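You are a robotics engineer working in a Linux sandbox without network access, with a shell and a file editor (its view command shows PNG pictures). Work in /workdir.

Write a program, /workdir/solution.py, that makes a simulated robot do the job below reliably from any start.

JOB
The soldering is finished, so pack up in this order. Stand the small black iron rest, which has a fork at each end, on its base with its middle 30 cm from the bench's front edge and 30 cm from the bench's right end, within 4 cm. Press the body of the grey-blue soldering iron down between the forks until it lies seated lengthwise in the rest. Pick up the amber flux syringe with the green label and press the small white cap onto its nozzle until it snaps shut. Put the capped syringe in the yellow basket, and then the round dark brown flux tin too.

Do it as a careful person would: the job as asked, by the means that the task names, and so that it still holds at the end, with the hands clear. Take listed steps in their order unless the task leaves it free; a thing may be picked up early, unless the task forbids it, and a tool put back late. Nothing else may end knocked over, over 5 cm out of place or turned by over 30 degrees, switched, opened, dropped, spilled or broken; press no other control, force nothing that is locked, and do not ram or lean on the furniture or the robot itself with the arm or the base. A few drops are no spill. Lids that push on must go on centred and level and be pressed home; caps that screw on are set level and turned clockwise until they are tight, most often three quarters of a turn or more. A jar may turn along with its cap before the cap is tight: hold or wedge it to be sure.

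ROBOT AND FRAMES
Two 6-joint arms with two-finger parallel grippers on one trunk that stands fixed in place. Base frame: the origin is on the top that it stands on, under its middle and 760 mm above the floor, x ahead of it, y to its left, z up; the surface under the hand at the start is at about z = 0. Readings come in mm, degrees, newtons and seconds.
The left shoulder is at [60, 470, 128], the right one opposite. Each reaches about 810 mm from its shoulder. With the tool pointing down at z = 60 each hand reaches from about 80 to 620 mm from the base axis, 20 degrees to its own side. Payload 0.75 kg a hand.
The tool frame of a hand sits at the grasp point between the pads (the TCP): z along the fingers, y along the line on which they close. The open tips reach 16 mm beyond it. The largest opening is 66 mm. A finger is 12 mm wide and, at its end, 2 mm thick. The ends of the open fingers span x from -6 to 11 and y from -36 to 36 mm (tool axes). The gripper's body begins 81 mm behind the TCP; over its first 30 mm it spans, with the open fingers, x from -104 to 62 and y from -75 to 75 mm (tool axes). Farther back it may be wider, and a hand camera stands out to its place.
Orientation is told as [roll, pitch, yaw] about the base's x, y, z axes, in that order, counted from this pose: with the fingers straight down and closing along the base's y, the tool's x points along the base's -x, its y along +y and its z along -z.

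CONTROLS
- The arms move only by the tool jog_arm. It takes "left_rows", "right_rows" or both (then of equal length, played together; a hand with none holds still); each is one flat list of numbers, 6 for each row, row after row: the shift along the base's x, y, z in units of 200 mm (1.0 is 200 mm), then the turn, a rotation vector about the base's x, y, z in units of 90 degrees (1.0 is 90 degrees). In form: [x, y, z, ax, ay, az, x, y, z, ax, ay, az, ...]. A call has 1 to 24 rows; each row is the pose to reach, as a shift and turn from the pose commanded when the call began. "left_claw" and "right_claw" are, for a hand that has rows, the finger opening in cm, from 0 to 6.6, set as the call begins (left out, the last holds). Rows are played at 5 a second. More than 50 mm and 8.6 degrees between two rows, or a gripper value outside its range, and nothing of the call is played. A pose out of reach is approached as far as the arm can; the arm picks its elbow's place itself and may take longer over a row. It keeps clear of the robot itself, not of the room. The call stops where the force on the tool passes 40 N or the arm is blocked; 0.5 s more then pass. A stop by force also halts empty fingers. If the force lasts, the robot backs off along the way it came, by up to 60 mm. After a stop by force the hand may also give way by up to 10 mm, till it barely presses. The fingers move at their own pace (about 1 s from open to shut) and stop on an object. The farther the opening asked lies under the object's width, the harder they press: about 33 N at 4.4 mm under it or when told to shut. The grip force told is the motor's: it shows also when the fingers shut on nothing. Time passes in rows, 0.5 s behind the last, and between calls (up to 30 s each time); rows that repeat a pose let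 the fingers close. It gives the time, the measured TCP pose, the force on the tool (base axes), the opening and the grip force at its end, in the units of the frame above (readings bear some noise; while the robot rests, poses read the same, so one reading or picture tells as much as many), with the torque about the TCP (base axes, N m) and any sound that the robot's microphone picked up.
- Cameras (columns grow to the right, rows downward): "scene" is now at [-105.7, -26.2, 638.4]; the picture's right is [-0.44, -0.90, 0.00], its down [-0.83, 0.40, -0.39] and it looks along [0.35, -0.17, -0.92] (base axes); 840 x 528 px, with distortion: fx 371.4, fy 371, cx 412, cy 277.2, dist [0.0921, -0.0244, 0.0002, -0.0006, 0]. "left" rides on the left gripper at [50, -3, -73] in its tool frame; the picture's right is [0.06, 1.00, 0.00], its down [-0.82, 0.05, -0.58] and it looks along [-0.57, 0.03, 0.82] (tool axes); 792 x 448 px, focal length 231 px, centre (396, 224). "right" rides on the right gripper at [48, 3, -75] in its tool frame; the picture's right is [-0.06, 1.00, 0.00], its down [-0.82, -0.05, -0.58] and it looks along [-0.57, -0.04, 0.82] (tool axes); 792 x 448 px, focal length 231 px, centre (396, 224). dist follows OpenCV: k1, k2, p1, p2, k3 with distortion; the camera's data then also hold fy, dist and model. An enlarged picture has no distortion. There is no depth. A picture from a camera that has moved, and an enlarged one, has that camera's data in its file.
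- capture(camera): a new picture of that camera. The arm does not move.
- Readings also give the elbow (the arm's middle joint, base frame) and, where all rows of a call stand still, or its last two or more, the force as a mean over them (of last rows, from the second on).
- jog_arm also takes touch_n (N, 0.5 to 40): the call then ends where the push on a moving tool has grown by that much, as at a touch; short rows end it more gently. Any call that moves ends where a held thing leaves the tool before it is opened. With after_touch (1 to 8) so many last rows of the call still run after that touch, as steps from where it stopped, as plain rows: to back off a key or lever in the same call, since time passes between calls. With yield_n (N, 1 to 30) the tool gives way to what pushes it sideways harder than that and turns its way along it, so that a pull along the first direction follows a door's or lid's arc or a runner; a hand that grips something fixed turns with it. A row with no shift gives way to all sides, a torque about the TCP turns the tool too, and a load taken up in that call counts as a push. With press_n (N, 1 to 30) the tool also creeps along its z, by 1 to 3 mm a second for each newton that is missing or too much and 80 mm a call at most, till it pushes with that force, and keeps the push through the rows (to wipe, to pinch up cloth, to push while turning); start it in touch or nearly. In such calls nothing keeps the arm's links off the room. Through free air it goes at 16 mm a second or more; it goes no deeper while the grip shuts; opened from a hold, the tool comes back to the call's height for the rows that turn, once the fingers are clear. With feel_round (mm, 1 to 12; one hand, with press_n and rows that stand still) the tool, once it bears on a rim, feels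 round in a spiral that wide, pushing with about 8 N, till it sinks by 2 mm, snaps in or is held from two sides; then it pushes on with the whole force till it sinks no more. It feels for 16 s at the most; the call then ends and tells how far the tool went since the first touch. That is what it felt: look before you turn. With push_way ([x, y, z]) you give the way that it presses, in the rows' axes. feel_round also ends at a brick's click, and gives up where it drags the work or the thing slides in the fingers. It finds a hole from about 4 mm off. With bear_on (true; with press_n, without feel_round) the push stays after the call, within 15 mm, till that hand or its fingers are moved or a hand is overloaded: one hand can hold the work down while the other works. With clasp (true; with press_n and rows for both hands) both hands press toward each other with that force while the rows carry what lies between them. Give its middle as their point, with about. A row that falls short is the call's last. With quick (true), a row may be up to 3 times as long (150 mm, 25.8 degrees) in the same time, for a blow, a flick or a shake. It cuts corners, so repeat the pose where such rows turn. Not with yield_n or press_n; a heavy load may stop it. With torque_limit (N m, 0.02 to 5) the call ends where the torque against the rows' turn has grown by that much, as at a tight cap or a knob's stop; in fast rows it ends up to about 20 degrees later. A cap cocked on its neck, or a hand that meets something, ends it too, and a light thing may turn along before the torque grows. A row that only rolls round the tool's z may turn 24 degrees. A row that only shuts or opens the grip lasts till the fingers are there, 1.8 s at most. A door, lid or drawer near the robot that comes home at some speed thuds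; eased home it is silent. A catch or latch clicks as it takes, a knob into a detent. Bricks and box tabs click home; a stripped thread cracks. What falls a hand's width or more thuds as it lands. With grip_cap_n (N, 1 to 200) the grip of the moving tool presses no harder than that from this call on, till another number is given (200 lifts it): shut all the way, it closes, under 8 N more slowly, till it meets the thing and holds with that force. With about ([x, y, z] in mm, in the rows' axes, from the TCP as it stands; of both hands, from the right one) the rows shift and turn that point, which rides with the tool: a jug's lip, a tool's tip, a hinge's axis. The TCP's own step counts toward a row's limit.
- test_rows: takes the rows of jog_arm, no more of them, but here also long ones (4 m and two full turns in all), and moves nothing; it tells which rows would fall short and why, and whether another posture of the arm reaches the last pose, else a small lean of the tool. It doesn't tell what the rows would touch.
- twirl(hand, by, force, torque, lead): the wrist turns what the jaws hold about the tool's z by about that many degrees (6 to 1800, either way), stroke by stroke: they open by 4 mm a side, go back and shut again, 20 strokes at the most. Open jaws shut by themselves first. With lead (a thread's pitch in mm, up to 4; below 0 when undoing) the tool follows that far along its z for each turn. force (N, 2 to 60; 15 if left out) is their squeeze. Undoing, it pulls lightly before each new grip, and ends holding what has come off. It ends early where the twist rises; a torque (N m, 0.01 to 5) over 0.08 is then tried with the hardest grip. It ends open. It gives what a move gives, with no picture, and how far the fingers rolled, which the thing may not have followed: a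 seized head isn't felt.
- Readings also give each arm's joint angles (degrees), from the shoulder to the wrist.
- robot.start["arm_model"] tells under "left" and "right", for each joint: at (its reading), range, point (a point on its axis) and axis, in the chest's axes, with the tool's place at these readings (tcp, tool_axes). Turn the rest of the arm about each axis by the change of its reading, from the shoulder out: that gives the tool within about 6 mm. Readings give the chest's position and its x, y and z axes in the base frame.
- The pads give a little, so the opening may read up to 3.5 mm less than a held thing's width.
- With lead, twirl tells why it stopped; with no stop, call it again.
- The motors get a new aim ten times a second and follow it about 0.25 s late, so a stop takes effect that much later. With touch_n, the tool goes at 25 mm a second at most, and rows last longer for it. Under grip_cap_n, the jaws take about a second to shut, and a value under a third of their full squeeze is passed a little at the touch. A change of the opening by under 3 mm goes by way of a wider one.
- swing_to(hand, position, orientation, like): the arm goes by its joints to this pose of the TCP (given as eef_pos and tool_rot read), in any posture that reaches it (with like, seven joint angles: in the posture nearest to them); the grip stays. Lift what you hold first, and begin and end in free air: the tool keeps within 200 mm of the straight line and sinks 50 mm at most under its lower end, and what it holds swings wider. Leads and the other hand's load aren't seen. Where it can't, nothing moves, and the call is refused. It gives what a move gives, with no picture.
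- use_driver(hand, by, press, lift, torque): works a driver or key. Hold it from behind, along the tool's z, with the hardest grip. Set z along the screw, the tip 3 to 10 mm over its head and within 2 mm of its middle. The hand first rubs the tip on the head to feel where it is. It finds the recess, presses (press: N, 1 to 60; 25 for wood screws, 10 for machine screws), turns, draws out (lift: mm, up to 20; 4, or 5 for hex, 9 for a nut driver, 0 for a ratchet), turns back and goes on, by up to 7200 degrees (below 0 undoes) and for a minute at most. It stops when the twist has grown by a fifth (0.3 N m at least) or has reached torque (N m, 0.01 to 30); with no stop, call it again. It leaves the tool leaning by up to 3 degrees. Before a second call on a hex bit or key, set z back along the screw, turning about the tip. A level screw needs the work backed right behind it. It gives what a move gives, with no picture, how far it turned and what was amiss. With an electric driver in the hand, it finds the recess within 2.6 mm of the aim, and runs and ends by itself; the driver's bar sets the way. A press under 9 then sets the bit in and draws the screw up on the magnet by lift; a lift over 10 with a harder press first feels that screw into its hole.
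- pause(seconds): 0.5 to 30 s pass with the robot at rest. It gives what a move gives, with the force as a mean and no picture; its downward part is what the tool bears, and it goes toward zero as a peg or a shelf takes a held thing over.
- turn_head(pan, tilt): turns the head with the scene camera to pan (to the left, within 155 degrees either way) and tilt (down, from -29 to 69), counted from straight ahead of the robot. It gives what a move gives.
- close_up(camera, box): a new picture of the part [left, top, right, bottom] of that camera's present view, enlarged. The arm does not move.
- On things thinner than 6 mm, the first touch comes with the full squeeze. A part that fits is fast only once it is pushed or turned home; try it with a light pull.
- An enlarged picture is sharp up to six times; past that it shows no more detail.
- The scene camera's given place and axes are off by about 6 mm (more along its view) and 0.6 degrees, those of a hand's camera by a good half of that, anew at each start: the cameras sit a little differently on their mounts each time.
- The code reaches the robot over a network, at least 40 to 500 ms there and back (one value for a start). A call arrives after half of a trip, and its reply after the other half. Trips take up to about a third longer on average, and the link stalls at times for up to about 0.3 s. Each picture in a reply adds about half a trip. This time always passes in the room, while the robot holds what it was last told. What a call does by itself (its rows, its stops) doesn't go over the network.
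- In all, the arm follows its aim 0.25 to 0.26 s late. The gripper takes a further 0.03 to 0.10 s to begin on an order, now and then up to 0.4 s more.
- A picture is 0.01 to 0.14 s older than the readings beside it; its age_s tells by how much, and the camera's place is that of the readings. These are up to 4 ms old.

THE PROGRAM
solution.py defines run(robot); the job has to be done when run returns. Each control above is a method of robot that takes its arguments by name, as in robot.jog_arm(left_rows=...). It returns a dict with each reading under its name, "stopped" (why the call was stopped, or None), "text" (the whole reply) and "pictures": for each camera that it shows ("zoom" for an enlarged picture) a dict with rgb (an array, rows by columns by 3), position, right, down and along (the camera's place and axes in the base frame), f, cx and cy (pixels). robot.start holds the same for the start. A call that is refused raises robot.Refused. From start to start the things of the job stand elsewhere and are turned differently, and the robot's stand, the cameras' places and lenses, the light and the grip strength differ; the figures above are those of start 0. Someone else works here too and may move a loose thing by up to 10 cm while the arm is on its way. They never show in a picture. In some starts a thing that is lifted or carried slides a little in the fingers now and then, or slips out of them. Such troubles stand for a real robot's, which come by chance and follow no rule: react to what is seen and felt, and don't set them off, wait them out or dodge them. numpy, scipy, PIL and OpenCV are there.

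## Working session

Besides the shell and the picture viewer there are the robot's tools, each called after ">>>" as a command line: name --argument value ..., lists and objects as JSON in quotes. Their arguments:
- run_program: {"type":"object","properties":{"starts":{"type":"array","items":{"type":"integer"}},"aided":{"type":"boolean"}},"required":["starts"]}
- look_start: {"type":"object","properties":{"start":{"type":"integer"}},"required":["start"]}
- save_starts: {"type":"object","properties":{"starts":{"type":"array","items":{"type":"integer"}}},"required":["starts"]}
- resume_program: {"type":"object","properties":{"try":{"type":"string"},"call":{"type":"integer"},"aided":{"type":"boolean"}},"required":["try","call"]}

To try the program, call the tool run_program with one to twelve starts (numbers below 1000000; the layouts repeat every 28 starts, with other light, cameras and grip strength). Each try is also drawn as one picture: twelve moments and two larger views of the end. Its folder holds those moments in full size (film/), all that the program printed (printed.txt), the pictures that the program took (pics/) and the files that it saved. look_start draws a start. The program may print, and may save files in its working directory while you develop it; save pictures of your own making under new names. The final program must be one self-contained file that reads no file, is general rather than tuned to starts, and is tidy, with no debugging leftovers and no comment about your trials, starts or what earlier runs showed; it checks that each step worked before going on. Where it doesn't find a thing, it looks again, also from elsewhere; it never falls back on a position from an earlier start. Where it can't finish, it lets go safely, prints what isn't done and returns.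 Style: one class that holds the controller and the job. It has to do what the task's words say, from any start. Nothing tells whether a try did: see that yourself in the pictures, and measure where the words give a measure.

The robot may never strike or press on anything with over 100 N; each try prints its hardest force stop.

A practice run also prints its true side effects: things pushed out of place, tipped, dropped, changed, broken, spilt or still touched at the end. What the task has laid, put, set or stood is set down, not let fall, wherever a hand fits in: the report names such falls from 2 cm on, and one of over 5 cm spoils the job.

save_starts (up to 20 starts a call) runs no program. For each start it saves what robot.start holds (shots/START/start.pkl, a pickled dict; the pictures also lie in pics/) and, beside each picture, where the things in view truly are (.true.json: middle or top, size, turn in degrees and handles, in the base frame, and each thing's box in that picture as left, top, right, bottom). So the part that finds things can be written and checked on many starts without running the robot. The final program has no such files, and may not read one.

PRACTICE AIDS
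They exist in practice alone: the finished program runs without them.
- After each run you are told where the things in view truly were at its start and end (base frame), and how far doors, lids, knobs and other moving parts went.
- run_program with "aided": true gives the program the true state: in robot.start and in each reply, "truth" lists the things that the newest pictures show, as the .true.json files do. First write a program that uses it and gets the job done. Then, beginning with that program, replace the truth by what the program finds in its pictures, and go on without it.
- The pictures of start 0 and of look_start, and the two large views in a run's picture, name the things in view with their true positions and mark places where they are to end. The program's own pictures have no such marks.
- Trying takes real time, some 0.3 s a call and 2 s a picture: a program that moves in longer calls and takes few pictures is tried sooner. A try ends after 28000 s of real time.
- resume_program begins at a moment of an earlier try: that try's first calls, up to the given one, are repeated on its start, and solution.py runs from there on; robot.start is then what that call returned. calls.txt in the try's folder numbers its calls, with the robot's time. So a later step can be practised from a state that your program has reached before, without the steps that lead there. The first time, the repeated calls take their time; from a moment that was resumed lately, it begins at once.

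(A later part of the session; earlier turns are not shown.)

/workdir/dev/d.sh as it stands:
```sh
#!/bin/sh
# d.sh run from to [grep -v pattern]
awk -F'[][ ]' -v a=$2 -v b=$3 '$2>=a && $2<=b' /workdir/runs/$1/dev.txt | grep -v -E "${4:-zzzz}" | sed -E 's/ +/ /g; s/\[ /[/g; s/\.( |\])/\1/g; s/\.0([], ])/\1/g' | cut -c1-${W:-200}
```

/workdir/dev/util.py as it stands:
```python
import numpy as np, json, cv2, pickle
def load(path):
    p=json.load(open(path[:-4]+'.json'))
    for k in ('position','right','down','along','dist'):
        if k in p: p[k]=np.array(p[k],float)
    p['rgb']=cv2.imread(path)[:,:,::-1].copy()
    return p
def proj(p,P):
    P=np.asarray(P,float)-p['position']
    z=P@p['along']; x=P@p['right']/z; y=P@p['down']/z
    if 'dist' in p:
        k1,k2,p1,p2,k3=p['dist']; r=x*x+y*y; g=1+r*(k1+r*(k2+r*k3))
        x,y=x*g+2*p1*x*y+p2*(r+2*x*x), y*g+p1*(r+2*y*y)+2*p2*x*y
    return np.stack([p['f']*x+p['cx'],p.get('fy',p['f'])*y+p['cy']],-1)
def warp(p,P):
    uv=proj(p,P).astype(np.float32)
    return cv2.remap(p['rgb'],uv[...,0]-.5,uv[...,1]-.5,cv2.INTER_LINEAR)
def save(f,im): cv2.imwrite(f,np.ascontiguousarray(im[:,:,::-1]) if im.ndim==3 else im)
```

```bash
cd /workdir && cat src/p6.py src/p7.py
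```

```text
    # ------------------------------------------------------------------ the rest and the iron

    def survey(self):
        """Calibrate the cameras and find the bench and the things on it."""
        self.calibrate_head()
        self.corner = self.find_corner()
        for name in LOOKS:
            self.find(name)
        self.require('basket' in self.places, 'the basket cannot be found')
        self.bare = self.map_bare()
        self.pile, _ = self.map_basket([self.basket_from_head()])
        self.calibrate('left')
        self.pile, self.yellow = self.map_basket(self.look_into_basket())
        self.park('left')
        self.calibrate('right')
        self.surveyed = True

    def basket_from_head(self):
        top = self.apply(self.places['basket'], (0, 0, PILE_HEIGHT))
        return self.close_up(self.look_round(*SEARCH_VIEWS[0]), top, 150)

    def look_into_basket(self):
        """Views of the basket from the head and from the left hand."""
        self.park('left')
        view = self.basket_from_head()
        self.travel('left', self.pointing_down(self.places['basket'][:3, 3] + (-20, 110, PILE_HEIGHT + 70), 105, 20))
        return [view, self.look('left')]

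    def calibrate(self, hand):
        point = SHOULDER[hand] + (40, 230 * SIDE[hand], 20)
        for yaw in (0, 40, -40):
            if not self.arm_error[hand].any():
                self.travel(hand, self.pointing_down(point, yaw - 90 * SIDE[hand]))
                self.calibrate_hand(self.capture(hand))
        self.require(self.arm_error[hand].any(), f'the {hand} camera cannot be calibrated')

    def rest_placed(self):
        if 'rest' not in self.places.keys() - self.dropped:
            return False
        return norm(self.places['rest'][:3, 3] - self.apply(self.corner, REST_GOAL)) < 30

    def seated(self):
        if not {'rest', 'iron'} <= self.places.keys() - self.dropped:
            return False
        iron = inv(self.places['rest']) @ self.places['iron']
        return (abs(self.step_to(self.frame(IRON_SEAT), iron)) < (15, 3.5, 4, 10, 4, 4)).all()

    def cocked(self):
        """Say if the iron looks rolled onto an edge between the forks, rather than level."""
        view = self.look('right')
        guesses = [self.places['iron'] @ self.frame((0, 0, abs(roll) / 10), (roll, 0, 0)) for roll in (0, 27, -27)]
        level, *rolled = (self.measure('iron', guess, view, 3, 1)[1] for guess in guesses)
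        return max(rolled) > level

    def place_rest(self):
        """Stand the rest at its place, turned so that the iron in it will keep away from the other things."""
        if self.seated():
            self.take('right', 'iron', self.grips('iron'))
            self.lay_aside('right')
        self.seek('rest')
        near_first = sorted(self.grips('rest'), key=lambda grip: (self.places['rest'] @ grip)[0, 3])
        self.take('right', 'rest', near_first)
        others, stations = self.obstacles('rest', 'iron', *SIDE), self.stations('right', 'rest', {})
        both = self.shapes['rest'] + self.moved(self.frame(IRON_SEAT), self.shapes['iron'])
        heading = self.heading(self.held('right', 'rest'))
        goals = [self.frame(self.apply(self.corner, np.add(REST_GOAL, (*shift, 0))), (0, 0, heading + turn))
                 for shift in sorted(product((0, -15, 15), repeat=2), key=norm) for turn in TURNS]
        goals.sort(key=lambda goal: -self.gap(goal, both, others))
        goal = self.easiest((goal, stations(self.aim('right', 'rest', goal))) for goal in goals)
        self.require(goal is not None, 'there is no room for the rest at its place')
        self.set_down('right', 'rest', goal)
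        self.let_go('right', 'rest')
        self.require(self.rest_placed(), 'the rest has missed its place')

    def seat_iron(self):
        """Line the iron up over the forks and press it down between them."""
        seat = self.places['rest'] @ self.frame(IRON_SEAT)
        self.take('right', 'iron', [grip for grip in self.grips('iron') if self.joint_room('right', seat @ grip) > 0.4])

        def over_seat(height):
            return self.aim('right', 'iron', self.places['rest'] @ self.frame(IRON_SEAT), height)

        self.travel('right', over_seat(30))
        for height in (18, 13):
            view = self.look('right')
            self.check_load('iron', view)
            self.require(abs(self.held('right', 'iron')[2, 0]) < 0.2, 'the iron has pivoted in the fingers')
            self.remeasure('rest', view)
            self.settle('right', over_seat(height))
        self.slide('right', over_seat(-1), 4)
        self.require(self.pose('right')[2, 3] < over_seat(3)[2, 3], 'the iron has not gone between the forks')
        self.press('right', 14)
        self.require(self.pose('right')[2, 3] < over_seat(2.5)[2, 3], 'the iron has not gone down')
        self.let_go('right', 'iron')
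        if self.cocked():
            self.dropped.add('iron')
        self.require(self.seated(), 'the iron is not seated')

    # ------------------------------------------------------------------ the cap

    def syringe_grips(self):
        """The left hand takes the syringe near its nozzle and aslant, so that its flange can be set down first."""
        return [self.pointing_down((22, 0, -4.5), 0, 30)]

    def stand_syringe(self):
        """Stand the held syringe where the right hand can come from above; give that hand's yaw for it."""
        holder, capper = self.hand_shape(WIDTH['syringe'], self.loads['left']), self.hand_shape(OPENING['cap'], {})
        round_holder, round_capper = self.obstacles('left'), self.obstacles(*SIDE)

        def options():
            for spot, yaw in product(self.spots(25, self.pose('left')), TURNS):
                goal = self.standing(spot, yaw)
                holding = self.aim('left', 'syringe', goal)
                facing = self.heading(holding @ self.frame(turn=(0, -90, 0)))
                above = self.pointing_down(self.apply(goal, CAP_SEAT), facing)
                yield (goal, facing), [('left', holding, holder, round_holder),
                                       ('left', self.raised(holding, CARRY), holder, round_holder),
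                                       ('right', above, capper, round_capper)]

        plan = self.easiest(self.nearest_first(options()))
        self.require(plan, 'there is no room to stand the syringe')
        self.set_down('left', 'syringe', plan[0])
        return plan[1]

    def stand_cap(self):
        """Turn a tumbled cap back onto its open end: take it leaning one way, and set it down leaning the other."""
        self.cap_fell |= 'cap' in self.dropped
        self.make_handy('right', 'cap', self.grips('cap', [0]))
        grips = [self.pointing_down((0, 0, 0), yaw, pitch) @ self.frame((0, 0, 2.5))
                 for yaw, pitch in ((90, -35), (270, 45))]
        while self.rolls['cap']:
            self.take('right', 'cap', grips)
            self.loads['right']['cap'] = self.loads['right']['cap'] @ self.frame(turn=(80, 0, 0))
            self.roll_shape('cap', -90)
            self.lay_aside('right')

    def measure_over_nozzle(self):
        """Measure the syringe from both hands, then the cap over it, with each view made to agree with the syringe."""
        parts, screens = self.shapes['syringe'], self.scenery('syringe')
        views = [self.close_up(self.look(hand), self.apply(self.held('left', 'syringe'), CAP_SEAT), 32)
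                 for hand in SIDE]
        syringe, _ = self.fit(parts, self.held('left', 'syringe'), views, (4, 4, 4, 0, 2, 0), screens)
        for view in views:
            seen, quality = self.fit(parts, syringe, [view], (1.5, 1.5, 1.5, 0, 0, 0), screens)
            self.require(quality > 0.4, 'the nozzle is not seen')
            view['pose'] = syringe @ inv(seen) @ view['pose']
        self.loads['left']['syringe'] = inv(self.pose('left')) @ syringe
        parts, screens = self.shapes['cap'], self.scenery('cap')
        cap, quality = self.fit(parts, self.held('right', 'cap'), views, (2, 2, 2, 0, 0, 0), screens)
        self.require(quality > 0.4, 'the cap is not seen over the nozzle')
        self.loads['right']['cap'] = inv(self.pose('right')) @ cap

    def cap_syringe(self):
        """Press the cap onto the standing syringe; a cap that has fallen and does not snap is upside down."""
        self.make_handy('left', 'syringe', self.syringe_grips())
        self.stand_cap()
        self.take('right', 'cap', self.grips('cap', [0]))
        self.park('right')
        self.take('left', 'syringe', self.syringe_grips())
        yaw = self.stand_syringe()

        def over_nozzle(height):
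            seat = self.apply(self.held('left', 'syringe'), CAP_SEAT)
            return self.pointing_down(seat + (0, 0, height), yaw) @ self.frame(-self.loads['right']['cap'][:3, 3])

        self.travel('right', over_nozzle(30))
        self.look('right')
        home = over_nozzle(-7)
        yaw -= next((turn for turn in TURNS[:9] if self.in_reach('right', home @ self.frame(turn=(0, 0, turn)))), 0)
        self.settle('right', over_nozzle(30), 5)
        self.cap_sound = None
        for _ in range(2 if self.cap_fell else 4):
            self.settle('right', over_nozzle(10), 2)
            self.measure_over_nozzle()
            self.settle('right', over_nozzle(4), 1.2)
            self.slide('right', over_nozzle(-0.5), 3)
            if self.cap_sound == 'snap':
                self.press('right', 4)
            else:
                self.feel('right', 14, feel_round=4)
            self.capped = self.cap_sound == 'snap'
            if self.capped:
                break
        if self.cap_fell and not self.capped:
            self.roll_shape('cap', 180)
        self.require(self.capped, 'the cap has not snapped on')
        self.loads['right'].clear()
        self.shapes['syringe'][5:] = self.moved(self.frame(CAP_SEAT, (0, 90, 0)), self.shapes['cap'])
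        self.set_claw('right', OPENING['cap'])
        if self.opening('right') < OPENING['cap'] - RELEASE:  # caught between the left hand's fingers
            self.set_claw('right', WIDTH['cap'] + 1)
        self.back_off('right', self.raised(self.pose('right'), HOVER))
        self.park('right')

    # ------------------------------------------------------------------ the basket

    def remeasure_basket(self, views):
        parts, screens = self.shapes['basket'], self.scenery('basket')
        pose, quality = self.fit(parts, self.places['basket'], views, (3, 3, 0, 0, 0, 1.5), screens)
        self.require(quality > NEAR_FIT['basket'], 'the basket is not where it was')
        self.places['basket'] = pose

    def relief(self, way, points, margin):
        """How high balls round the points reach along a way's z axis, on a grid of 2 mm about that axis."""
        points, relief = self.apply(inv(way), points), np.full((300, 300), -np.inf)
        points = points[norm(points, axis=1) < 290]
        np.maximum.at(relief, tuple(np.round(points[:, :2] / 2 + 150).astype(int).T), points[:, 2])
        reach = margin // 2
        ball = margin ** 2 - 4 * np.square(np.mgrid[-reach:reach + 1, -reach:reach + 1]).sum(0)
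        return grey_dilation(relief, footprint=ball >= 0, structure=np.sqrt(ball.clip(0)))

    def deepest(self, name, turns):
        """The end and the slant of the straight way on which the left hand gets its load lowest into the basket."""
        basket, load = self.places['basket'], self.loads['left'][name]
        walls = np.vstack([self.skin(self.shapes['hollow']), self.skin(self.shapes['basket'])])
        walls = walls[(walls[:, 2] < RIM_HEIGHT - 10) | (self.outside(self.shapes['hollow'][0], walls) > 0.1)]
        contents = [self.apply(pose, self.skin(self.shapes[thing])) for thing, pose in self.stowed.items()]
        walls, pile = self.apply(basket, np.vstack([walls, *contents])), self.apply(basket, self.pile)
        skin = self.skin(self.hand_shape(self.opening('left') + RELEASE, self.loads['left']))
        best = (RIM_HEIGHT, None)
        for slant in (0, -15, 15, -30, 30):
            way = basket @ self.frame(turn=(slant, 0, 0))
            relief = np.maximum(self.relief(way, walls, WALL_GAP), self.relief(way, pile, PILE_GAP))
            cells = np.argwhere(relief > -np.inf)
            ends = np.column_stack([2 * (cells - 150), grey_dilation(relief, 9)[tuple(cells.T)]])
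            ends = self.apply(self.frame(turn=(slant, 0, 0)), ends)
            cells = cells[(self.outside(self.shapes['hollow'][0], ends) < 0) & (ends[:, 2] < RIM_HEIGHT)]
            for turn in turns if len(cells) else ():
                low = skin[self.apply(turn, skin)[:, 2] < PILE_HEIGHT]
                points = self.apply(inv(way) @ self.frame(basket[:3, 3]) @ turn, low)
                covered = (cells @ (300, 1))[:, None] + np.round(points[:, :2] / 2).astype(int) @ (300, 1)
                heights = (relief.take(covered) - points[:, 2]).max(1)
                spots = self.apply(way, np.column_stack([2 * (cells - 150), heights]))
                costs = abs(self.apply(inv(basket), spots + (turn @ load)[:3, 3])) @ (0.12, 0.4, 1)
                pose = self.frame(spots[costs.argmin()]) @ turn
                if costs.min() < best[0] and self.joint_room('left', self.entrance(pose, slant)) > 0.6:
                    best = (costs.min(), (pose, slant))
        self.require(best[1], f'there is no room for the {name} in the basket')
        return best[1]

    def entrance(self, pose, slant, share=1.0):
        """The pose that lies this share of a slanting way out of the basket."""
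        direction = (self.places['basket'] @ self.frame(turn=(slant, 0, 0)))[:3, 2]
        return self.frame(direction * share * PILE_HEIGHT / direction[2]) @ pose

    def stow(self, name):
        """Lower the left hand's load into the basket, keeping off what lies there, and let go."""
        turns = [self.pointing_down((0, 0, 0), yaw, pitch) @ self.frame(turn=(roll, 0, 0))
                 for yaw, pitch, roll in product(range(0, 360, 15), range(-20, 21, 10), (0, -12, 12))]
        middle = self.frame(self.apply(self.places['basket'], (0, 0, RIM_HEIGHT / 2)))
        turns = [turn for turn in turns if self.joint_room('left', middle @ turn) > 1]
        pose, slant = self.deepest(name, turns)
        self.travel('left', self.entrance(pose, slant))
        view = self.look('left')
        self.check_load(name, view)
        self.remeasure_basket([view, self.basket_from_head()])
        pose, slant = self.deepest(name, [turn for turn in turns if norm(self.step_to(pose, turn)[3:]) < 25])
        self.travel('left', self.entrance(pose, slant))
        for share in (0.85, 0.35, 0.1):
            self.settle('left', self.entrance(pose, slant, share), 2.5)
        self.slide('left', pose, 4)
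        self.stowed[name] = inv(self.places['basket']) @ self.held('left', name)
        self.loads['left'].clear()
        self.set_claw('left', self.opening('left') + RELEASE)
        self.back_off('left', self.entrance(pose, slant))
        self.set_claw('left', 66)

    def check_stowed(self, name):
        """See that more of the basket's inside is covered than before, and measure how the syringe has come to lie."""
        views, before = self.look_into_basket(), self.yellow
        if name == 'syringe':
            self.stowed[name] = self.find_stowed_syringe(views)
        _, self.yellow = self.map_basket(views)
        self.require(self.yellow < before - 150, f'the {name} is not seen in the basket')
        self.park('left')

    def stow_syringe(self):
        if not self.loads['left']:
            self.take('left', 'syringe', self.syringe_grips())
        self.stow('syringe')
        self.check_stowed('syringe')

    def stow_tin(self):
        """Stow the tin pinched like a coin; fingers that span its diameter do not fit into the basket."""
        if not self.loads['left']:
            self.take('right', 'tin', self.grips('tin'))
            self.hand_over('tin', [self.frame(turn=(0, 0, self.heading(inv(self.loads['right']['tin'])) + yaw))
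                                   @ self.frame((13, 0, 0), (0, -90, 0)) @ self.frame(turn=(0, 0, roll))
                                   for yaw in (0, 180) for roll in (90, -90)], TIN_THICKNESS)
        self.stow('tin')
        self.check_stowed('tin')

    # ------------------------------------------------------------------ the job as a whole

    def shed(self, hand):
        """Free the fingers of a load that has slipped; note if it fell into the basket, or may have landed on end."""
        name, grip = self.loads[hand].popitem()
        pose = self.pose(hand) @ grip
        in_basket = inv(self.places['basket']) @ pose
        if self.outside(self.shapes['hollow'][0], np.r_[in_basket[:2, 3], RIM_HEIGHT]) < 0:
            self.stowed[name] = in_basket
        elif name == 'syringe' and pose[2, 0] > 0.9:
            flange = pose @ self.frame((-40, 0, 0), (0, 90, 0))
            self.places[name] = self.standing(flange[:3, 3], self.heading(flange))
        self.dropped.add(name)
        self.set_claw(hand, self.gripped[hand] + RELEASE)
        self.retreat.setdefault(hand, self.raised(self.pose(hand), HOVER))

    def withdraw(self):
        """Back off, lay down the loads but for a pinched tin, and take the hands out of the way."""
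        for hand in SIDE:
            if self.slipped(hand):
                self.shed(hand)
            if hand in self.retreat:
                self.back_off(hand, self.retreat[hand])
        for hand in sorted(SIDE, key=lambda hand: len(self.loads[hand])):
            if 'tin' not in self.loads[hand] or self.opening(hand) > 2 * TIN_THICKNESS:
                self.lay_aside(hand)
            self.park(hand)

    def look_again(self):
        """Find anew whatever is not held, the topmost first; a thing that turns up on the bench is no longer stowed."""
        self.withdraw()
        basket = self.places['basket']
        if self.find('basket') and abs(self.heading(inv(basket) @ self.places['basket'])) > 90:
            self.places['basket'] = self.places['basket'] @ self.frame(turn=(0, 0, 180))
        if self.capped and self.cap_sound != 'snap':
            self.capped = False
            self.dropped.add('cap')
            del self.shapes['syringe'][5:]
        known = set().union(*self.loads.values(), ['cap'] if self.capped else [])
        expected = {name: self.places.pop(name, None)
                    for name in ('iron', 'rest', 'syringe', 'tin', 'cap') if name not in known}
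        if expected['iron'] is None and expected['rest'] is not None:
            expected['iron'] = expected['rest'] @ self.frame(IRON_SEAT)
        for name in sorted(expected, key=lambda name: name not in self.dropped):
            if self.confirm(name, expected[name], 0.6) or self.find(name) or self.confirm(name, expected[name], 0):
                self.stowed.pop(name, None)

    def give_up(self):
        """Lay down whatever is still held, and take the hands away."""
        try:
            self.withdraw()
            for hand, name in [(hand, name) for hand in SIDE for name in self.loads[hand]]:
                self.feel(hand, 2, push_way=[0, 0, -1])
                self.let_go(hand, name)
        except Exception as trouble:
            print(f'Trouble while letting go: {trouble}')

    def run(self):
        """Do the steps in order; after any trouble, and at the end, look again and take up what is not done."""
        steps = (('placing the rest', self.place_rest, self.rest_placed),
                 ('seating the iron', self.seat_iron, self.seated),
                 ('capping the syringe', self.cap_syringe, lambda: self.capped),
                 ('stowing the syringe', self.stow_syringe, lambda: 'syringe' in self.stowed),
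                 ('stowing the tin', self.stow_tin, lambda: 'tin' in self.stowed))
        for _ in range(ROUNDS):
            try:
                if self.surveyed:
                    self.look_again()
                else:
                    self.survey()
                if all(done() for _, _, done in steps):
                    return
                for _, step, done in steps:
                    if not done():
                        step()
            except Exception as trouble:
                print(f'Looking again, because {trouble}')
        if self.surveyed:
            self.give_up()
        print('Not done:', ', '.join(words for words, _, done in steps if not done()) or 'the last check')


def run(robot):
    PackUp(robot).run()
```

```bash
cd /workdir && cat src/p3.py && cat dev/logger.py && cat dev/e22.py dev/full.py
```

```text
    # ------------------------------------------------------------------ finding things

    def likeness(self, view, height, colour):
        """How much every second cell of the map, raised to a height, has a colour: from 0 to 1."""
        cells, hands = self.cells[::2, ::2], self.scenery(*self.places)
        rgb, shown = self.from_above(view, cells, hands)
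        wood = self.usual_tones(rgb, self.wood[::2, ::2] & shown)
        rgb, shown = self.from_above(view, cells + (0, 0, height), hands)
        usual, tolerance = COLOURS[colour]
        off = (self.tones(self.blur(rgb, 1.2)) - wood - usual) / tolerance
        return (shown / (1 + np.square(np.square(off)).sum(-1))).astype(np.float32)

    def candidates(self, name, view):
        """Up to five poses on the bench at which the view has the colours of a thing, each with a score."""
        middle, top, radius, least, patches = LOOKS[name]
        cells = self.cells[::2, ::2]
        reach = int(max(np.hypot(high, half) for _, _, high, half in patches) / 2) + 8
        offsets = 2.0 * np.moveaxis(np.mgrid[-reach:reach + 1, -reach:reach + 1, :1], 0, -1)[:, :, 0]
        yaws = np.arange(0, 360, 360 if name in ROUND else 7.5)
        scores = np.zeros((len(yaws), *cells.shape[:2]), np.float32)
        for colour, low, high, half in patches:
            likeness = self.likeness(view, top, colour)
            for score, yaw in zip(scores, yaws):
                x, y, _ = np.moveaxis(self.apply(self.frame(turn=(0, 0, -yaw)), offsets), -1, 0)
                beyond = norm((np.array([low - x, x - high, abs(y) - half]) + radius).clip(0), axis=0) - radius
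                patch, border = abs(beyond + 7) <= 7, abs(beyond - 8) < 5
                score += cv2.filter2D(likeness, -1, patch / patch.sum() - border / border.sum()) / len(patches)
        scores *= (self.apply(inv(self.corner), cells)[..., :2] > 0).all(-1)
        if name == 'cap':
            scores *= self.blur((self.wood | self.bare)[::2, ::2], 8) > 0.3
        found = []
        for _ in range(5):
            turn, i, j = np.unravel_index(scores.argmax(), scores.shape)
            if scores[turn, i, j] > least:
                found.append((self.frame(cells[i, j] + (0, 0, middle), (0, 0, yaws[turn])), scores[turn, i, j]))
            scores[:, norm(cells - cells[i, j], axis=-1) < 1.5 * reach] = 0
        return found

    def measure(self, name, pose, view, doubt, rise=0, tilt=0):
        """Fit a thing at rest; its place and heading are known to 'doubt', its height to 'rise', its lean to 'tilt'."""
        spread = np.array([(doubt, doubt, rise), (tilt, tilt, 0 if name in ROUND else doubt)]) @ np.square(pose[:3, :3])
        return self.fit(self.shapes[name], pose, [view], spread.ravel(), self.scenery(name))

    def enlarge(self, view, name, pose):
        size = max(norm(part['points'], axis=1).max() for part in self.shapes[name])
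        return self.close_up(view, pose[:3, 3], size + 10)

    def measure_any_way(self, name, pose, view, doubt):
        """Fit a thing as it is guessed and end for end, and a cap that has fallen also on its edge or side."""
        guesses = [pose, *(pose @ self.frame((x, 0, 0), (0, 0, 180)) for x in ((0, -12) if name == 'rest' else (0,)))]
        if name == 'cap' and name in self.dropped:
            guesses = [self.frame(pose[:3, 3], (0, 0, yaw)) @ self.frame(turn=(roll - self.rolls[name], 0, 0))
                       for roll, yaw in [(0, 0), *product((47, 90), TURNS)]]
        return self.best(self.measure(name, guess, view, doubt) for guess in guesses)

    def note_place(self, name, pose):
        """Note a thing's pose; of a lying thing, whichever side is up counts as its top."""
        roll = np.degrees(np.arctan2(pose[2, 1], pose[2, 2])) if abs(pose[2, 0]) < 0.8 else 0
        side = 1 if name == 'syringe' else 90
        roll = side * round(roll / side)
        self.places[name] = pose @ self.frame(turn=(-roll, 0, 0))
        self.roll_shape(name, roll)

    def accept(self, name, view, pose, quality):
        """Say if a fit is good enough; if so, note the thing's place and the view that shows it."""
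        if quality > FAR_FIT[name]:
            self.note_place(name, pose)
            self.sightings[name] = view
        return quality > FAR_FIT[name]

    def spot(self, name, view):
        """Say if a new view shows a thing on the bench, and note its place."""
        fits = [(*self.measure_any_way(name, pose, view, 4), score) for pose, score in self.candidates(name, view)
                if all(self.gap(place, parts, pose[None, :3, 3]) > 2 for place, parts in self.scenery(name))]
        for pose, *_ in sorted(fits, key=lambda found: -found[1] - found[2])[:2]:
            detail = self.enlarge(view, name, pose)
            if self.accept(name, detail, *self.measure_any_way(name, pose, detail, 3)):
                return True
        return False

    def find(self, name):
        return any(self.spot(name, self.look_round(*head)) for head in SEARCH_VIEWS)

    def seek(self, name):
        """Look from the empty hands for a thing that the head has not found."""
        for hand, x in product(SIDE, (100, 300)):
            if name not in self.places and not self.loads[hand]:
                self.travel(hand, self.pointing_down((x, -170 * SIDE[hand], 180), 180 + 60 * SIDE[hand]))
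                self.spot(name, self.look(hand))
                self.park(hand)
        self.require(name in self.places, f'the {name} cannot be found')

    def confirm(self, name, pose, least):
        """Say if the head sees a thing at least this well at about a pose, if one is given, and note its place."""
        if pose is None:
            return False
        detail = self.enlarge(self.look_round(*SEARCH_VIEWS[0]), name, pose)
        pose, quality = self.measure(name, pose, detail, 3)
        return quality > least and self.accept(name, detail, pose, quality)

    def review(self, views):
        """Find anew any loose thing at whose place one of the views shows bare wood."""
        wood = np.max([self.blur(self.likeness(view, 8, 'wood'), 2) for view in views], axis=0)
        for name in [name for name in WIDTH if name in self.places]:
            if wood.flat[norm(self.cells[::2, ::2] - self.places[name][:3, 3], axis=-1).argmin()] > 0.7:
                self.find(name)

    def find_corner(self):
        """The pose of the bench's front right corner, with x leading away from the front edge."""
        wood = self.cells[self.wood]
        white = self.likeness(self.look_round(*SEARCH_VIEWS[0]), 0, 'white') > 0.2
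        top = self.cells[self.wood | white.repeat(2, axis=0).repeat(2, axis=1)]
        marks = np.arange(-700, 0, 3)

        def longest_edge(points, yaw):
            counts = np.histogram(points @ self.frame(turn=(0, 0, yaw))[:3, 0], marks)[0]
            rises = counts[2:] - counts[:-2]
            return rises.max(), marks[rises.argmax() + 1], yaw

        _, front, yaw = max(longest_edge(wood, yaw) for yaw in np.arange(-20, 20.1, 0.5))
        _, end, _ = longest_edge(top, yaw + 90)
        return self.frame(turn=(0, 0, yaw)) @ self.frame((front, end, 0))

    def map_basket(self, views):
        """Points on whatever all views show to lie across the basket's rim, and the area of yellow that they show."""
        level, cells = RIM_HEIGHT + 6, self.apply(inv(self.places['basket']), self.cells[::2, ::2]) * (1, 1, 0)
        beyond = self.outside(self.shapes['basket'][-1], cells + (0, 0, RIM_HEIGHT))
        pile, area = beyond < 45, 0
        for view in views:
            rgb, shown = self.from_above(view, self.cells[::2, ::2] + (0, 0, level), self.scenery(*self.places))
            yellowness = (rgb[..., :2].min(-1) - rgb[..., 2]) * shown * (beyond < 45)
            yellow = yellowness >= 0.5 * np.percentile(yellowness[beyond < 1], 90)
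            bench = (self.likeness(view, level, 'wood') + self.likeness(view, level, 'white') > 0.4) & (beyond > 1)
            blocked = ~yellow & ~bench & shown & (beyond < 45)
            labels = cv2.connectedComponents(blocked.astype(np.uint8))[1]
            large = blocked & (np.bincount(labels.ravel())[labels] > 60)
            pile &= ~shown | (cv2.morphologyEx(large.astype(np.uint8), cv2.MORPH_CLOSE, np.ones((5, 5))) > 0)
            area += 4 * yellow[beyond < 1].sum()
        broad = cv2.morphologyEx(pile.astype(np.uint8), cv2.MORPH_OPEN, np.ones((15, 15))) > 0
        layers = ((pile, RIM_HEIGHT), (pile, (RIM_HEIGHT + PILE_HEIGHT) / 2), (broad, PILE_HEIGHT))
        return np.vstack([cells[mask] + (0, 0, height) for mask, height in layers]), area

    def find_stowed_syringe(self, views):
        """The syringe's pose in the basket: it is bluer than the basket, and redder but for its label."""
        basket, marks = self.places['basket'], np.outer(np.arange(-40, 55, 7.2), (1, 0, 0))
        reds = np.select([abs(marks[:, 0] - 3) < 18, abs(marks[:, 0]) < 36], [-1, 1])
        feet = np.array(list(product(range(-88, 89, 4), range(-32, 33, 4), [12])))
        leans = [self.frame(turn=(0, 0, yaw)) @ self.frame(turn=(0, -rise, 0)) @ self.frame((43, 0, 0))
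                 for yaw, rise in product(range(0, 360, 6), range(0, 73, 6))]
        images = [self.blur(view['rgb'], 2.5) + 10 for view in views]
        hues = [np.log(rgb[..., ::2] / rgb[..., 1:2]) for rgb in images]

        def hues_at(points):
            points = self.apply(basket, points)
            return np.array([self.sample(hue, self.project(view, points)) for hue, view in zip(hues, views)])

        def best_foot(lean):
            points = feet[:, None] + self.apply(lean, marks)
            seen = (hues_at(points) - yellow).clip((-0.25, 0), (0.25, 0.6)).sum(0)
            inside = self.outside(self.shapes['hollow'][0], points[:, -1]) < 0
            near = abs(feet[:, 0] + lean[0, 3] - left_at) < 50
            scores = (inside & near) * (seen[..., 0] @ reds + 0.4 * seen[..., 1].sum(1))
            return basket @ self.frame(feet[scores.argmax()]) @ lean, scores.max()

        left_at = self.stowed['syringe'][0, 3]
        yellow = np.median(hues_at(feet[None, abs(feet[:, 0] - left_at) < 50]), axis=2, keepdims=True)
        guesses = sorted(map(best_foot, leans), key=lambda found: -found[1])[:40]
        screens = [(basket, self.shapes['long walls'])]
        pose, _ = self.best(self.fit(self.shapes['syringe'], guess, views, (2, 2, 2, 0, 3, 3), screens)
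                            for guess, _ in guesses)
        return inv(basket) @ pose

    def map_bare(self):
        """The cells of the bench that hold nothing, or just the things of the job."""
        view = self.look_round(*SEARCH_VIEWS[0])
        things = [(pose, self.shapes[name]) for name, pose in self.places.items() if name in WIDTH]
        covered = self.from_above(view, self.cells)[1] & ~self.from_above(view, self.cells, things)[1]
        bare = cv2.morphologyEx((self.wood | covered).astype(np.uint8), cv2.MORPH_CLOSE, np.ones((15, 15)))
        return bare * (self.apply(inv(self.corner), self.cells)[..., :2] > 20).all(-1)

    def spots(self, radius, near):
        """Points with that much bare bench round them, those near a pose first."""
        spots = self.cells[::25, ::25][cv2.distanceTransform(self.bare, cv2.DIST_L2, 3)[::25, ::25] > radius]
        return spots[norm(spots - near[:3, 3], axis=1).argsort()]


import pickle, time, traceback
np.set_printoptions(suppress=True, precision=1, linewidth=200)
TRUE = {'rest': 'soldering iron rest', 'iron': 'cordless soldering iron', 'syringe': 'flux syringe', 'tin': 'burnt flux tin', 'basket': 'yellow basket', 'cap': 'syringe cap'}


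def show(p):
    return f"{p[:3, 3]} rpy{Rotation.from_matrix(p[:3, :3]).as_euler('xyz', degrees=True)}"


class Dev(PackUp):
    verbose = True

    def __init__(self, robot):
        self.log, self.truth, self.n = [], {}, 0
        super().__init__(robot)
        self.note(robot.start, 'start', {})

    def note(self, r, name, kw):
        for t in r.get('truth') or []:
            self.truth[t['name']] = t
        self.log.append(dict(name=name, kw=kw, state={k: v for k, v in self.state.items() if k not in ('pictures', 'truth', 'arm_model')}, truth=r.get('truth'),
                             pics={c: {k: v for k, v in p.items() if k != 'rgb'} for c, p in (r.get('pictures') or {}).items()},
                             mind=pickle.loads(pickle.dumps({k: getattr(self, k) for k in ('mount', 'arm_error', 'arm_covariance', 'loads', 'places', 'lead', 'capped', 'stowed', 'gripped', 'dropped', 'cap_sound', 'yellow', 'rolls', 'cap_fell')}))))

    def say(self, *a):
        print(f'[{self.n} t{self.state["time"]:.0f}]', *a, file=open('dev.txt', 'a'))

    def call(self, control, **kw):
        r = super().call(control, **kw)
        self.n += 1
        self.note(r, control, kw)
        extra = [l for l in r['text'].split('\n') if l and not l.startswith(('time', 'left_', 'right_', 'chest', 'head', 'left joints', 'right joints', 'stops so far'))]
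        if control not in ('capture', 'close_up', 'test_rows') and (extra or r['stopped']):
            self.say(control, 'TEXT', extra, r['stopped'])
        return r

    def slide(self, hand, end, *a, **k):
        start = self.pose(hand)
        r = super().slide(hand, end, *a, **k)
        if self.verbose:
            self.say('  slide', hand, self.step_to(start, end)[:3], 'left', self.step_to(self.pose(hand), end), 'F', self.state[hand + '_wrist_force'], k or '')
        return r

    def travel(self, hand, pose, *a, **k):
        super().travel(hand, pose, *a, **k)
        self.say('travel', hand, show(pose), 'q', self.solve(hand, pose).round(), 'left', self.step_to(self.pose(hand), pose))

    def set_claw(self, hand, opening, **k):
        super().set_claw(hand, opening, **k)
        self.say('claw', hand, round(opening), '->', self.opening(hand), self.state[hand + '_grasp_force'], 'at', self.pose(hand)[:3, 3])

    def register(self, view):
        before = self.pose(view['camera'])
        super().register(view); r = view['placed']
        if not r or norm(self.step_to(before, self.pose(view['camera']))[:3]) > 3:
            self.say('  register', view['camera'], r, self.step_to(before, self.pose(view['camera'])))
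        return r

    fits = ()

    def fit(self, parts, pose, views, spread, screens):
        r = super().fit(parts, pose, views, spread, screens)
        self.fits += (round(r[1], 2),)
        for name in ('cap', 'syringe'):
            if len(views) == 2 and parts is self.shapes[name] and 'cap' in self.loads['right'] and 'syringe' in self.loads['left']:
                self.tell(name, 'over nozzle', pose, r[0])
        return r

    def tell(self, name, what, before, after):
        t = self.truth.get(TRUE.get(name), {})
        mid = after is not None and self.apply(after, {'iron': (29.8, 0, 0), 'rest': (0, 0, 14), 'basket': (0, 0, 47)}.get(name, (0, 0, 0)))
        self.say('  fit', what, name + str(self.rolls[name] or ''), 'q', self.fits if len(self.fits) < 4 else (len(self.fits), self.fits[0], max(self.fits), max(self.fits[-3:])), *(('at', after[:3, 3].round()) if after is not None else ()),
                 *(('moved', self.step_to(before, after)) if before is not None and after is not None else ()), *(('err', mid - t['centre'], 'tilt', t['tilt']) if t and after is not None else ()))
        self.fits = ()

    def remeasure(self, name, view):
        self.fits, before = (), self.places[name]
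        try:
            super().remeasure(name, view)
        finally:
            self.tell(name, 'place', before, self.places[name])

    def remeasure_basket(self, views):
        self.fits, before = (), self.places['basket']
        try:
            super().remeasure_basket(views)
        finally:
            self.tell('basket', 'place', before, self.places['basket'])

    def measure_load(self, name, view):
        self.fits, before = (), self.held(view['camera'], name)
        r = super().measure_load(name, view)
        self.tell(name, 'load', before, self.held(view['camera'], name))
        return r

    def spot(self, name, view):
        self.fits = ()
        r = super().spot(name, view)
        if r or self.fits:
            self.tell(name, f'spot {r}', None, self.places.get(name))
        return r

    def confirm(self, name, pose, least):
        self.fits = ()
        r = super().confirm(name, pose, least)
        if pose is not None:
          self.tell(name, f'confirm {r}', pose, self.places.get(name))
        return r

    def map_basket(self, views):
        r = super().map_basket(views)
        self.say('  yellow', len(views), r[1], len(r[0]))
        return r

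    def deepest(self, name, turns):
        r = super().deepest(name, turns)
        self.say('  deepest', name, len(turns), r[1], show(r[0]), (r[0] @ self.loads['left'][name])[:3, 3])
        return r

    def find_stowed_syringe(self, *views):
        r = super().find_stowed_syringe(*views)
        self.say('  stowed syringe', show(self.places['basket'] @ r))
        return r

    def require(self, condition, trouble):
        if not condition:
            self.say('TROUBLE', trouble)
        super().require(condition, trouble)

    def restore(self, run, n):
        log = pickle.load(open(f'/workdir/runs/{run}/log.pkl', 'rb'))
        self.__dict__.update(pickle.load(open(f'/workdir/runs/{run}/maps.pkl', 'rb')))
        self.__dict__.update(log[min(n + 1, len(log) - 1)]['mind'])
        for name, roll in self.rolls.items():
            self.shapes[name] = self.moved(self.frame(turn=(roll, 0, 0)), self.shapes[name])
        if self.capped:
            self.shapes['syringe'] += self.moved(self.frame(CAP_SEAT, (0, 90, 0)), self.shapes['cap'])
        self.state = {**log[n]['state'], **self.robot.start}
        self.surveyed = True

    def dump(self):
        pickle.dump(self.log, open('log.pkl', 'wb'))
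        pickle.dump({k: getattr(self, k) for k in ('grain', 'wood', 'corner', 'bare', 'pile')}, open('maps.pkl', 'wb'))


def run(robot):
    J = Dev(robot)
    try:
        main(J)
    except Exception:
        J.say(traceback.format_exc()); print(traceback.format_exc().split('\n')[-2])
    J.dump()
    J.say('cpu', time.process_time())


def main(J):
    J.restore('031_start102', 66)
    for _ in range(4):
        try:
            J.look_again()
            if J.seated():
                break
            J.seat_iron()
        except RuntimeError as e:
            print(e)


def main(J):
    J.run()
```

```bash
cd /workdir && cat runs/034_start123/printed.txt; grep -n -i -E "tin|Looking|trouble" runs/034_start123/dev.txt | cut -c1-200 | head -60
```

```text
Looking again, because the right arm was stopped in row 9 (right hand): the held thing left the tool; the commanded pose is now the measured one
Looking again, because the right hand missed its grip
Looking again, because the right hand missed its grip
Looking again, because the tin cannot be found
Looking again, because the tin cannot be found
Looking again, because the tin cannot be found
Looking again, because the tin cannot be found
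Looking again, because the tin cannot be found
Looking again, because the tin cannot be found
Looking again, because the tin cannot be found
Looking again, because the tin cannot be found
Looking again, because the tin cannot be found
Looking again, because the tin cannot be found
Looking again, because the tin cannot be found
Looking again, because the tin cannot be found
Looking again, because the tin cannot be found
Not done: stowing the tin
5:[23 t27]   fit spot True tin q (4, 0.68, 0.82, 0.82) at [-103.   57.    5.]
140:[195 t429]   fit place tin q (0.85,) at [-103.   58.    3.] moved [-0.  1. -2. -0.  0.  0.]
142:[197 t432]   fit place tin q (0.81,) at [-103.   58.    2.] moved [-0.   0.1 -0.6 -0.   0.  -0. ]
146:[201 t439]   fit load tin q (18, 0.83, 0.84, 0.77) at [-104.   59.   25.] moved [-0.   2.   1.5  3.  -2.1  0.3]
148:[203 t446] TROUBLE the right arm was stopped in row 9 (right hand): the held thing left the tool; the commanded pose is now the measured one
154:[214 t466]   fit spot True tin q (4, 0.78, 0.9, 0.9) at [-106.  -18.    5.]
159:[231 t503]   fit place tin q (43, 0.84, 0.89, 0.89) at [-107.  -18.   -0.] moved [-0.9  0.  -5.4  8.1  8.6 -2.9]
162:[234 t513]   fit place tin q (0.83,) at [-107.  -17.    1.] moved [-0.7  0.1  1.3  0.   0.  -0. ]
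164:[236 t516]   fit place tin q (0.86,) at [-107.  -18.    1.] moved [ 0.2 -0.2 -0.1 -0.   0.   0. ]
168:[239 t523] TROUBLE the right hand missed its grip
172:[249 t543]   fit confirm False tin q (0.0,)
173:[253 t548]   fit spot True tin q (4, 0.8, 0.92, 0.92) at [-132.   -5.    5.]
178:[270 t589]   fit place tin q (43, 0.78, 0.88, 0.88) at [-132.   -5.    1.] moved [-0.3  0.2 -4.3 11.4  7.2 -1.3]
181:[273 t600]   fit place tin q (0.8,) at [-132.   -5.   -0.] moved [-0.  -0.3 -0.8 -0.  -0.   0. ]
183:[275 t603]   fit place tin q (0.8,) at [-132.   -5.   -0.] moved [ 0.1 -0.2 -0.3 -0.   0.   0. ]
188:[278 t610] TROUBLE the right hand missed its grip
192:[289 t633]   fit confirm False tin q (0.0,)
193:[297 t645]   fit confirm False tin q (0.0,)
199:[312 t674]   fit spot False tin q (4, 0.27, 0.27, 0.27)
206:[319 t696] TROUBLE the tin cannot be found
215:[345 t739]   fit spot False tin q (4, 0.25, 0.25, 0.25)
222:[352 t760] TROUBLE the tin cannot be found
231:[378 t803]   fit spot False tin q (4, 0.28, 0.29, 0.29)
238:[385 t824] TROUBLE the tin cannot be found
247:[411 t868]   fit spot False tin q (4, 0.26, 0.26, 0.25)
254:[418 t888] TROUBLE the tin cannot be found
263:[444 t931]   fit spot False tin q (4, 0.3, 0.3, 0.26)
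270:[451 t952] TROUBLE the tin cannot be found
279:[477 t996]   fit spot False tin q (4, 0.29, 0.29, 0.29)
286:[484 t1017] TROUBLE the tin cannot be found
295:[510 t1060]   fit spot False tin q (4, 0.26, 0.27, 0.27)
302:[517 t1080] TROUBLE the tin cannot be found
311:[543 t1121]   fit spot False tin q (4, 0.27, 0.27, 0.27)
318:[550 t1142] TROUBLE the tin cannot be found
327:[576 t1182]   fit spot False tin q (4, 0.28, 0.28, 0.28)
334:[583 t1202] TROUBLE the tin cannot be found
343:[609 t1243]   fit spot False tin q (4, 0.27, 0.29, 0.29)
350:[616 t1263] TROUBLE the tin cannot be found
359:[642 t1303]   fit spot False tin q (4, 0.27, 0.27, 0.27)
366:[649 t1324] TROUBLE the tin cannot be found
375:[675 t1364]   fit spot False tin q (4, 0.28, 0.28, 0.28)
382:[682 t1385] TROUBLE the tin cannot be found
391:[708 t1425]   fit spot False tin q (4, 0.24, 0.25, 0.25)
398:[715 t1446] TROUBLE the tin cannot be found
```

```bash
cd /workdir && W=190 dev/d.sh 034_start123 190 300; sed -n 200,240p runs/034_start123/calls.txt | cut -c1-160; ls runs/034_start123
```

```text
[194 t429] travel right [-102.6 56.7 49.5] rpy[180 -45 60] q [122 30 91 -55 49 -84] left [-0.1 0.3 1.6 0.1 0.2 0.2]
[195 t429] fit place tin q (0.85,) at [-103 58 3] moved [-0 1 -2 -0 0 0]
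[196 t432] slide right [-1.7 1.7 -20.1] left [-0.7 0.8 -0.4 0.1 0.1 -0.4] F [-0.9, 3, 5.8] 
[197 t432] fit place tin q (0.81,) at [-103 58 2] moved [-0 0.1 -0.6 -0 0 -0 ]
[198 t435] slide right [-0.5 0.9 -22.7] left [-0.8 0.7 -0.3 0.1 0.3 -0 ] F [0.4, -0.6, 5.2] 
[199 t436] claw right 0 -> 50.7 30.3 at [-103 57.2 4.4]
[200 t439] slide right [0 0 22] left [1 0.5 0.7 -0.3 -0 0.4] F [2.4, -1.1, -8.4] 
[201 t439] fit load tin q (18, 0.83, 0.84, 0.77) at [-104 59 25] moved [-0 2 1.5 3 -2.1 0.3]
[203 t446] jog_arm TEXT ['stopped in row 9 (right hand): the held thing left the tool; the commanded pose is now the measured one'] stopped in row 9 (right hand): the held thing left the too
[203 t446] TROUBLE the right arm was stopped in row 9 (right hand): the held thing left the tool; the commanded pose is now the measured one
[204 t448] claw right 60 -> 60.1 0 at [-89.8 -86.8 33.8]
[205 t451] slide right [0 0 45] left [2.8 -2.1 2.9 -0 -0.3 0.3] F [1.6, 0.5, -9.2] 
[206 t453] slide left [-1.3 -0.9 -4.5] left [0.5 0.7 -0.6 0.2 0.3 0.1] F [-1.9, -0.8, 5.1] 
[208 t462] travel right [230 -360 178.2] rpy[-180 0 -147] q [33 -29 124 0 85 -0] left [-0.2 -1.3 -1.8 1 -0.8 -0.1]
[210 t462] fit spot True basket q (4, 0.63, 0.63, 0.63) at [173 121 0]
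[214 t466] fit spot True tin q (4, 0.78, 0.9, 0.9) at [-106 -18 5]
[217 t470] fit confirm True iron q (0.78,) at [136 -200 25] moved [1 -2.2 0 -0 -0 0 ]
[219 t470] fit confirm True rest q (0.76,) at [142 -219 -2] moved [1.6 -0.5 0 0 -0 -0.1]
[225 t485] claw right 66 -> 65.9 0.1 at [228.5 -360.2 179.6]
[230 t503] travel right [-105.7 -17.5 70.6] rpy[180 -30 60] q [122 19 99 -34 53 -100] left [0.4 -2.7 -1.4 -0.1 -0 0.1]
[231 t503] fit place tin q (43, 0.84, 0.89, 0.89) at [-107 -18 -0] moved [-0.9 0 -5.4 8.1 8.6 -2.9]
[232 t510] claw right 66 -> 65.9 0.1 at [-106.1 -14.4 73.1]
[233 t513] travel right [-107.2 -17 54.3] rpy[-167.9 -17.2 53.8] q [114 17 101 -12 43 -113] left [1.6 0.4 -0 -0.1 -0.2 0.1]
[234 t513] fit place tin q (0.83,) at [-107 -17 1] moved [-0.7 0.1 1.3 0 0 -0 ]
[235 t516] slide right [0.6 1.1 -22.4] left [-1.3 0.2 1 0.1 -0 -0.2] F [-1.1, 1.7, 5.5] 
[236 t516] fit place tin q (0.86,) at [-107 -18 1] moved [0.2 -0.2 -0.1 -0 0 0 ]
[237 t519] slide right [-0.8 -0.1 -20.9] left [-0.9 0.4 0 0 0.3 -0.1] F [-1.2, 2, 5.3] 
[238 t521] claw right 0 -> 0 24 at [-106.7 -15.8 11.5]
[239 t523] claw right 66 -> 65.7 0.1 at [-107.6 -16.8 8.8]
[239 t523] TROUBLE the right hand missed its grip
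[240 t526] slide right [0.4 -0.2 45.5] left [0.9 -0.5 0.5 0 0.1 -0.1] F [1.2, -0.7, -9.2] 
[244 t541] travel right [230 -360 178.2] rpy[-180 0 -147] q [33 -29 124 0 85 -0] left [-1.3 0.1 2 -0 -0.1 0.1]
[247 t543] fit spot True basket q (4, 0.63, 0.63, 0.63) at [173 121 0]
[249 t543] fit confirm False tin q (0,)
[253 t548] fit spot True tin q (4, 0.8, 0.92, 0.92) at [-132 -5 5]
[256 t551] fit confirm True iron q (0.76,) at [136 -199 25] moved [-0.3 0.7 -0 -0 -0 0.2]
[258 t551] fit confirm True rest q (0.75,) at [142 -219 -2] moved [-0 -0 -0 0 -0 -0]
[264 t568] claw right 66 -> 65.9 0.1 at [233.8 -358.4 177.9]
[269 t589] travel right [-131.9 -5 70.6] rpy[180 -30 75] q [122 19 98 -31 46 -115] left [0.9 -0.9 1.2 0.1 -0.1 -0.1]
[270 t589] fit place tin q (43, 0.78, 0.88, 0.88) at [-132 -5 1] moved [-0.3 0.2 -4.3 11.4 7.2 -1.3]
[271 t597] claw right 66 -> 65.9 0.2 at [-134.1 -2.2 70.7]
[272 t600] travel right [-132.7 -4 55.8] rpy[-165.3 -35.3 50.7] q [124 19 104 -47 39 -78] left [0.2 0.5 -0.7 -0.1 0.5 -0.4]
[273 t600] fit place tin q (0.8,) at [-132 -5 -0] moved [-0 -0.3 -0.8 -0 -0 0 ]
[274 t603] slide right [0.7 0.4 -23.4] left [-0.6 -0.3 -0 0 -0 -0.2] F [-3.1, 2.3, 5.1] 
[275 t603] fit place tin q (0.8,) at [-132 -5 -0] moved [0.1 -0.2 -0.3 -0 0 0 ]
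[276 t606] slide right [-0.6 -0.3 -21.8] left [-0.9 -0.3 -0 -0.1 -0.1 -0 ] F [2.6, -3.6, 5.5] 
[277 t608] claw right 0 -> 0 23.8 at [-131.1 -2.7 12.8]
[278 t610] jog_arm TEXT ['heard: thud, thud'] None
[278 t610] claw right 66 -> 65.2 0.1 at [-135.6 -3.3 10.9]
[278 t610] TROUBLE the right hand missed its grip
[279 t613] slide right [3 -0.7 44.9] left [-1.2 0.4 2.6 0.6 -0.1 0.9] F [0.1, -1.2, -9.7] 
[284 t631] travel right [230 -360 178.2] rpy[-180 0 -147] q [33 -29 124 0 85 -0] left [0.9 2.1 1.2 0.3 -0.4 0.3]
[287 t633] fit spot True basket q (4, 0.63, 0.63, 0.63) at [173 121 0]
[289 t633] fit confirm False tin q (0,)
[297 t645] fit confirm False tin q (0,)
[299 t645] fit confirm True iron q (0.78,) at [136 -199 25] moved [0.1 -0.2 0 0 0 -0 ]
200 436.5 s jog_arm
201 438.8 s jog_arm
202 439.0 s capture
203 440.5 s capture
204 445.7 s jog_arm
205 447.9 s jog_arm
206 450.6 s jog_arm
207 452.6 s jog_arm
208 458.1 s jog_arm
209 462.3 s jog_arm
210 462.5 s capture
211 463.6 s close_up
212 464.2 s capture
213 466.4 s turn_head
214 466.7 s capture
215 467.2 s close_up
216 469.5 s turn_head
217 469.7 s capture
218 470.1 s close_up
219 470.4 s capture
220 470.7 s close_up
221 471.2 s capture
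222 475.4 s turn_head
223 475.6 s capture
224 480.6 s turn_head
225 480.8 s capture
226 484.9 s jog_arm
227 488.4 s jog_arm
228 493.7 s jog_arm
229 496.1 s jog_arm
230 500.7 s jog_arm
231 503.0 s jog_arm
232 503.2 s capture
233 510.4 s jog_arm
234 512.8 s jog_arm
235 513.1 s capture
236 515.8 s jog_arm
237 516.1 s capture
238 518.8 s jog_arm
239 521.0 s jog_arm
240 523.1 s jog_arm
calls.txt
dev.txt
film
film.png
log.pkl
maps.pkl
pics
printed.txt
solution.py
```

```bash
cd /workdir && cat dev/v.py dev/off.py; python dev/v.py 3 034_start123:195,197,201,231,234,236,270,273,275
```

```text
from off import *
ims=[]
for a in sys.argv[2:]:
    run,ns=a.split(':')
    for n in map(int,ns.split(',')):
        J,v=at(run,n); print(run,n,v['camera'],J.opening('left'),J.opening('right'),J.state['right_grasp_force'])
        im=v['rgb'].astype(np.uint8); s=min(594/im.shape[1],336/im.shape[0]); im=cv2.resize(im,None,fx=s,fy=s,interpolation=cv2.INTER_AREA); o=np.zeros((336,594,3),np.uint8); o[:im.shape[0],:im.shape[1]]=im; ims.append(o)
tile(ims,int(sys.argv[1]))
import sys,glob,time,pickle,types; sys.path.insert(0,'/workdir/dev')
from util import load,save
from sol import *
np.set_printoptions(suppress=True,linewidth=200,precision=2)
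def records(run):
    log=[l for l in pickle.load(open(run+'/log.pkl','rb'))]
    out=[]; F={c:iter(sorted(glob.glob(f'{run}/pics/*_{c}.png'),key=lambda f:int(f.split('/')[-1].split('_')[0]))) for c in ('scene','left','right','zoom')}
    for i,l in enumerate(log):
        if i==0 and not glob.glob(run+'/pics/000_*'): continue
        for c in l['pics']:
            out.append(dict(l,i=i,file=next(F[c],None),cam=c if c!='zoom' else l['kw']['camera'],zoom=c=='zoom'))
    return out
def view(J,r):
    J.state.update(r['state']); return J.make_view(r['cam'],load(r['file']))
def boot(run,n=5):
    R=records(run)
    J=PackUp(types.SimpleNamespace(start=R[0]['state']))
    S=[r for r in R if r['cam']=='scene' and not r['zoom']]
    S=S[1:6] if len(S)>5 else ([S[0]]*2+S[1:])[-5:]
    it=iter(S); J.look_round=lambda *a: view(J,next(it))
    J.calibrate_head(); del J.look_round
    return J,R
def draw(J,v,items,pad=25,size=None):
    im=v['rgb'].astype(np.uint8).copy()
    P=[J.project(v,J.outline(p,T,v,v.get('screens',[]))[0]) for p,T in items]; A=np.vstack(P+[J.project(v,items[0][1][:3,3])[None]])
    lo=np.clip(A.min(0)-pad,0,np.array(im.shape[1::-1])-20).astype(int); hi=np.maximum(A.max(0)+pad,lo+20).astype(int)
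    im=im[lo[1]:hi[1],lo[0]:hi[0]]; size=size or 380; s=size/max(im.shape[:2]); im=cv2.resize(im,None,fx=s,fy=s,interpolation=cv2.INTER_CUBIC)
    for p,c in zip(P,[(0,255,0),(255,0,255),(0,255,255),(255,0,0)]):
        for u,w in (p-lo+.5)*s-.5: cv2.circle(im,(int(round(u)),int(round(w))),1,c,-1)
    o=np.zeros((size,size,3),np.uint8); o[:im.shape[0],:im.shape[1]]=im[:size,:size]; return o
def tile(ims,cols=4,f='pics/a.jpg'):
    ims=list(ims)+[ims[0]*0]*(-len(ims)%cols); save(f,np.vstack([np.hstack(ims[i:i+cols]) for i in range(0,len(ims),cols)]))
def at(run,n):
    """controller as it was right after call n of a Dev run (mind as of the next call), and that call's view"""
    run=run if run.startswith('/') else glob.glob(f'/workdir/runs/{run}')[0]
    log=pickle.load(open(run+'/log.pkl','rb')); J=PackUp(types.SimpleNamespace(start=log[n]['state']))
    J.__dict__.update(pickle.load(open(run+'/maps.pkl','rb'))); J.__dict__.update(log[min(n+1,len(log)-1)]['mind']); J.before=log[n]['mind']; J.log=log
    r=[r for r in records(run) if r['i']==n]
    return J,(J.make_view(r[0]['cam'],load(r[0]['file'])) if r else None)
def show(p): return f"{p[:3, 3].round(1)} rpy{Rotation.from_matrix(p[:3, :3]).as_euler('xyz', degrees=True).round(1)}"
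034_start123 195 right 65.9 65.9 0.0
034_start123 197 right 65.9 65.9 0.0
034_start123 201 right 65.9 50.7 30.6
034_start123 231 right 65.9 65.9 0.0
034_start123 234 right 65.9 65.9 0.1
034_start123 236 right 65.9 65.9 0.1
034_start123 270 right 65.9 65.9 0.0
034_start123 273 right 65.9 65.9 0.2
034_start123 275 right 65.9 65.9 0.1
```

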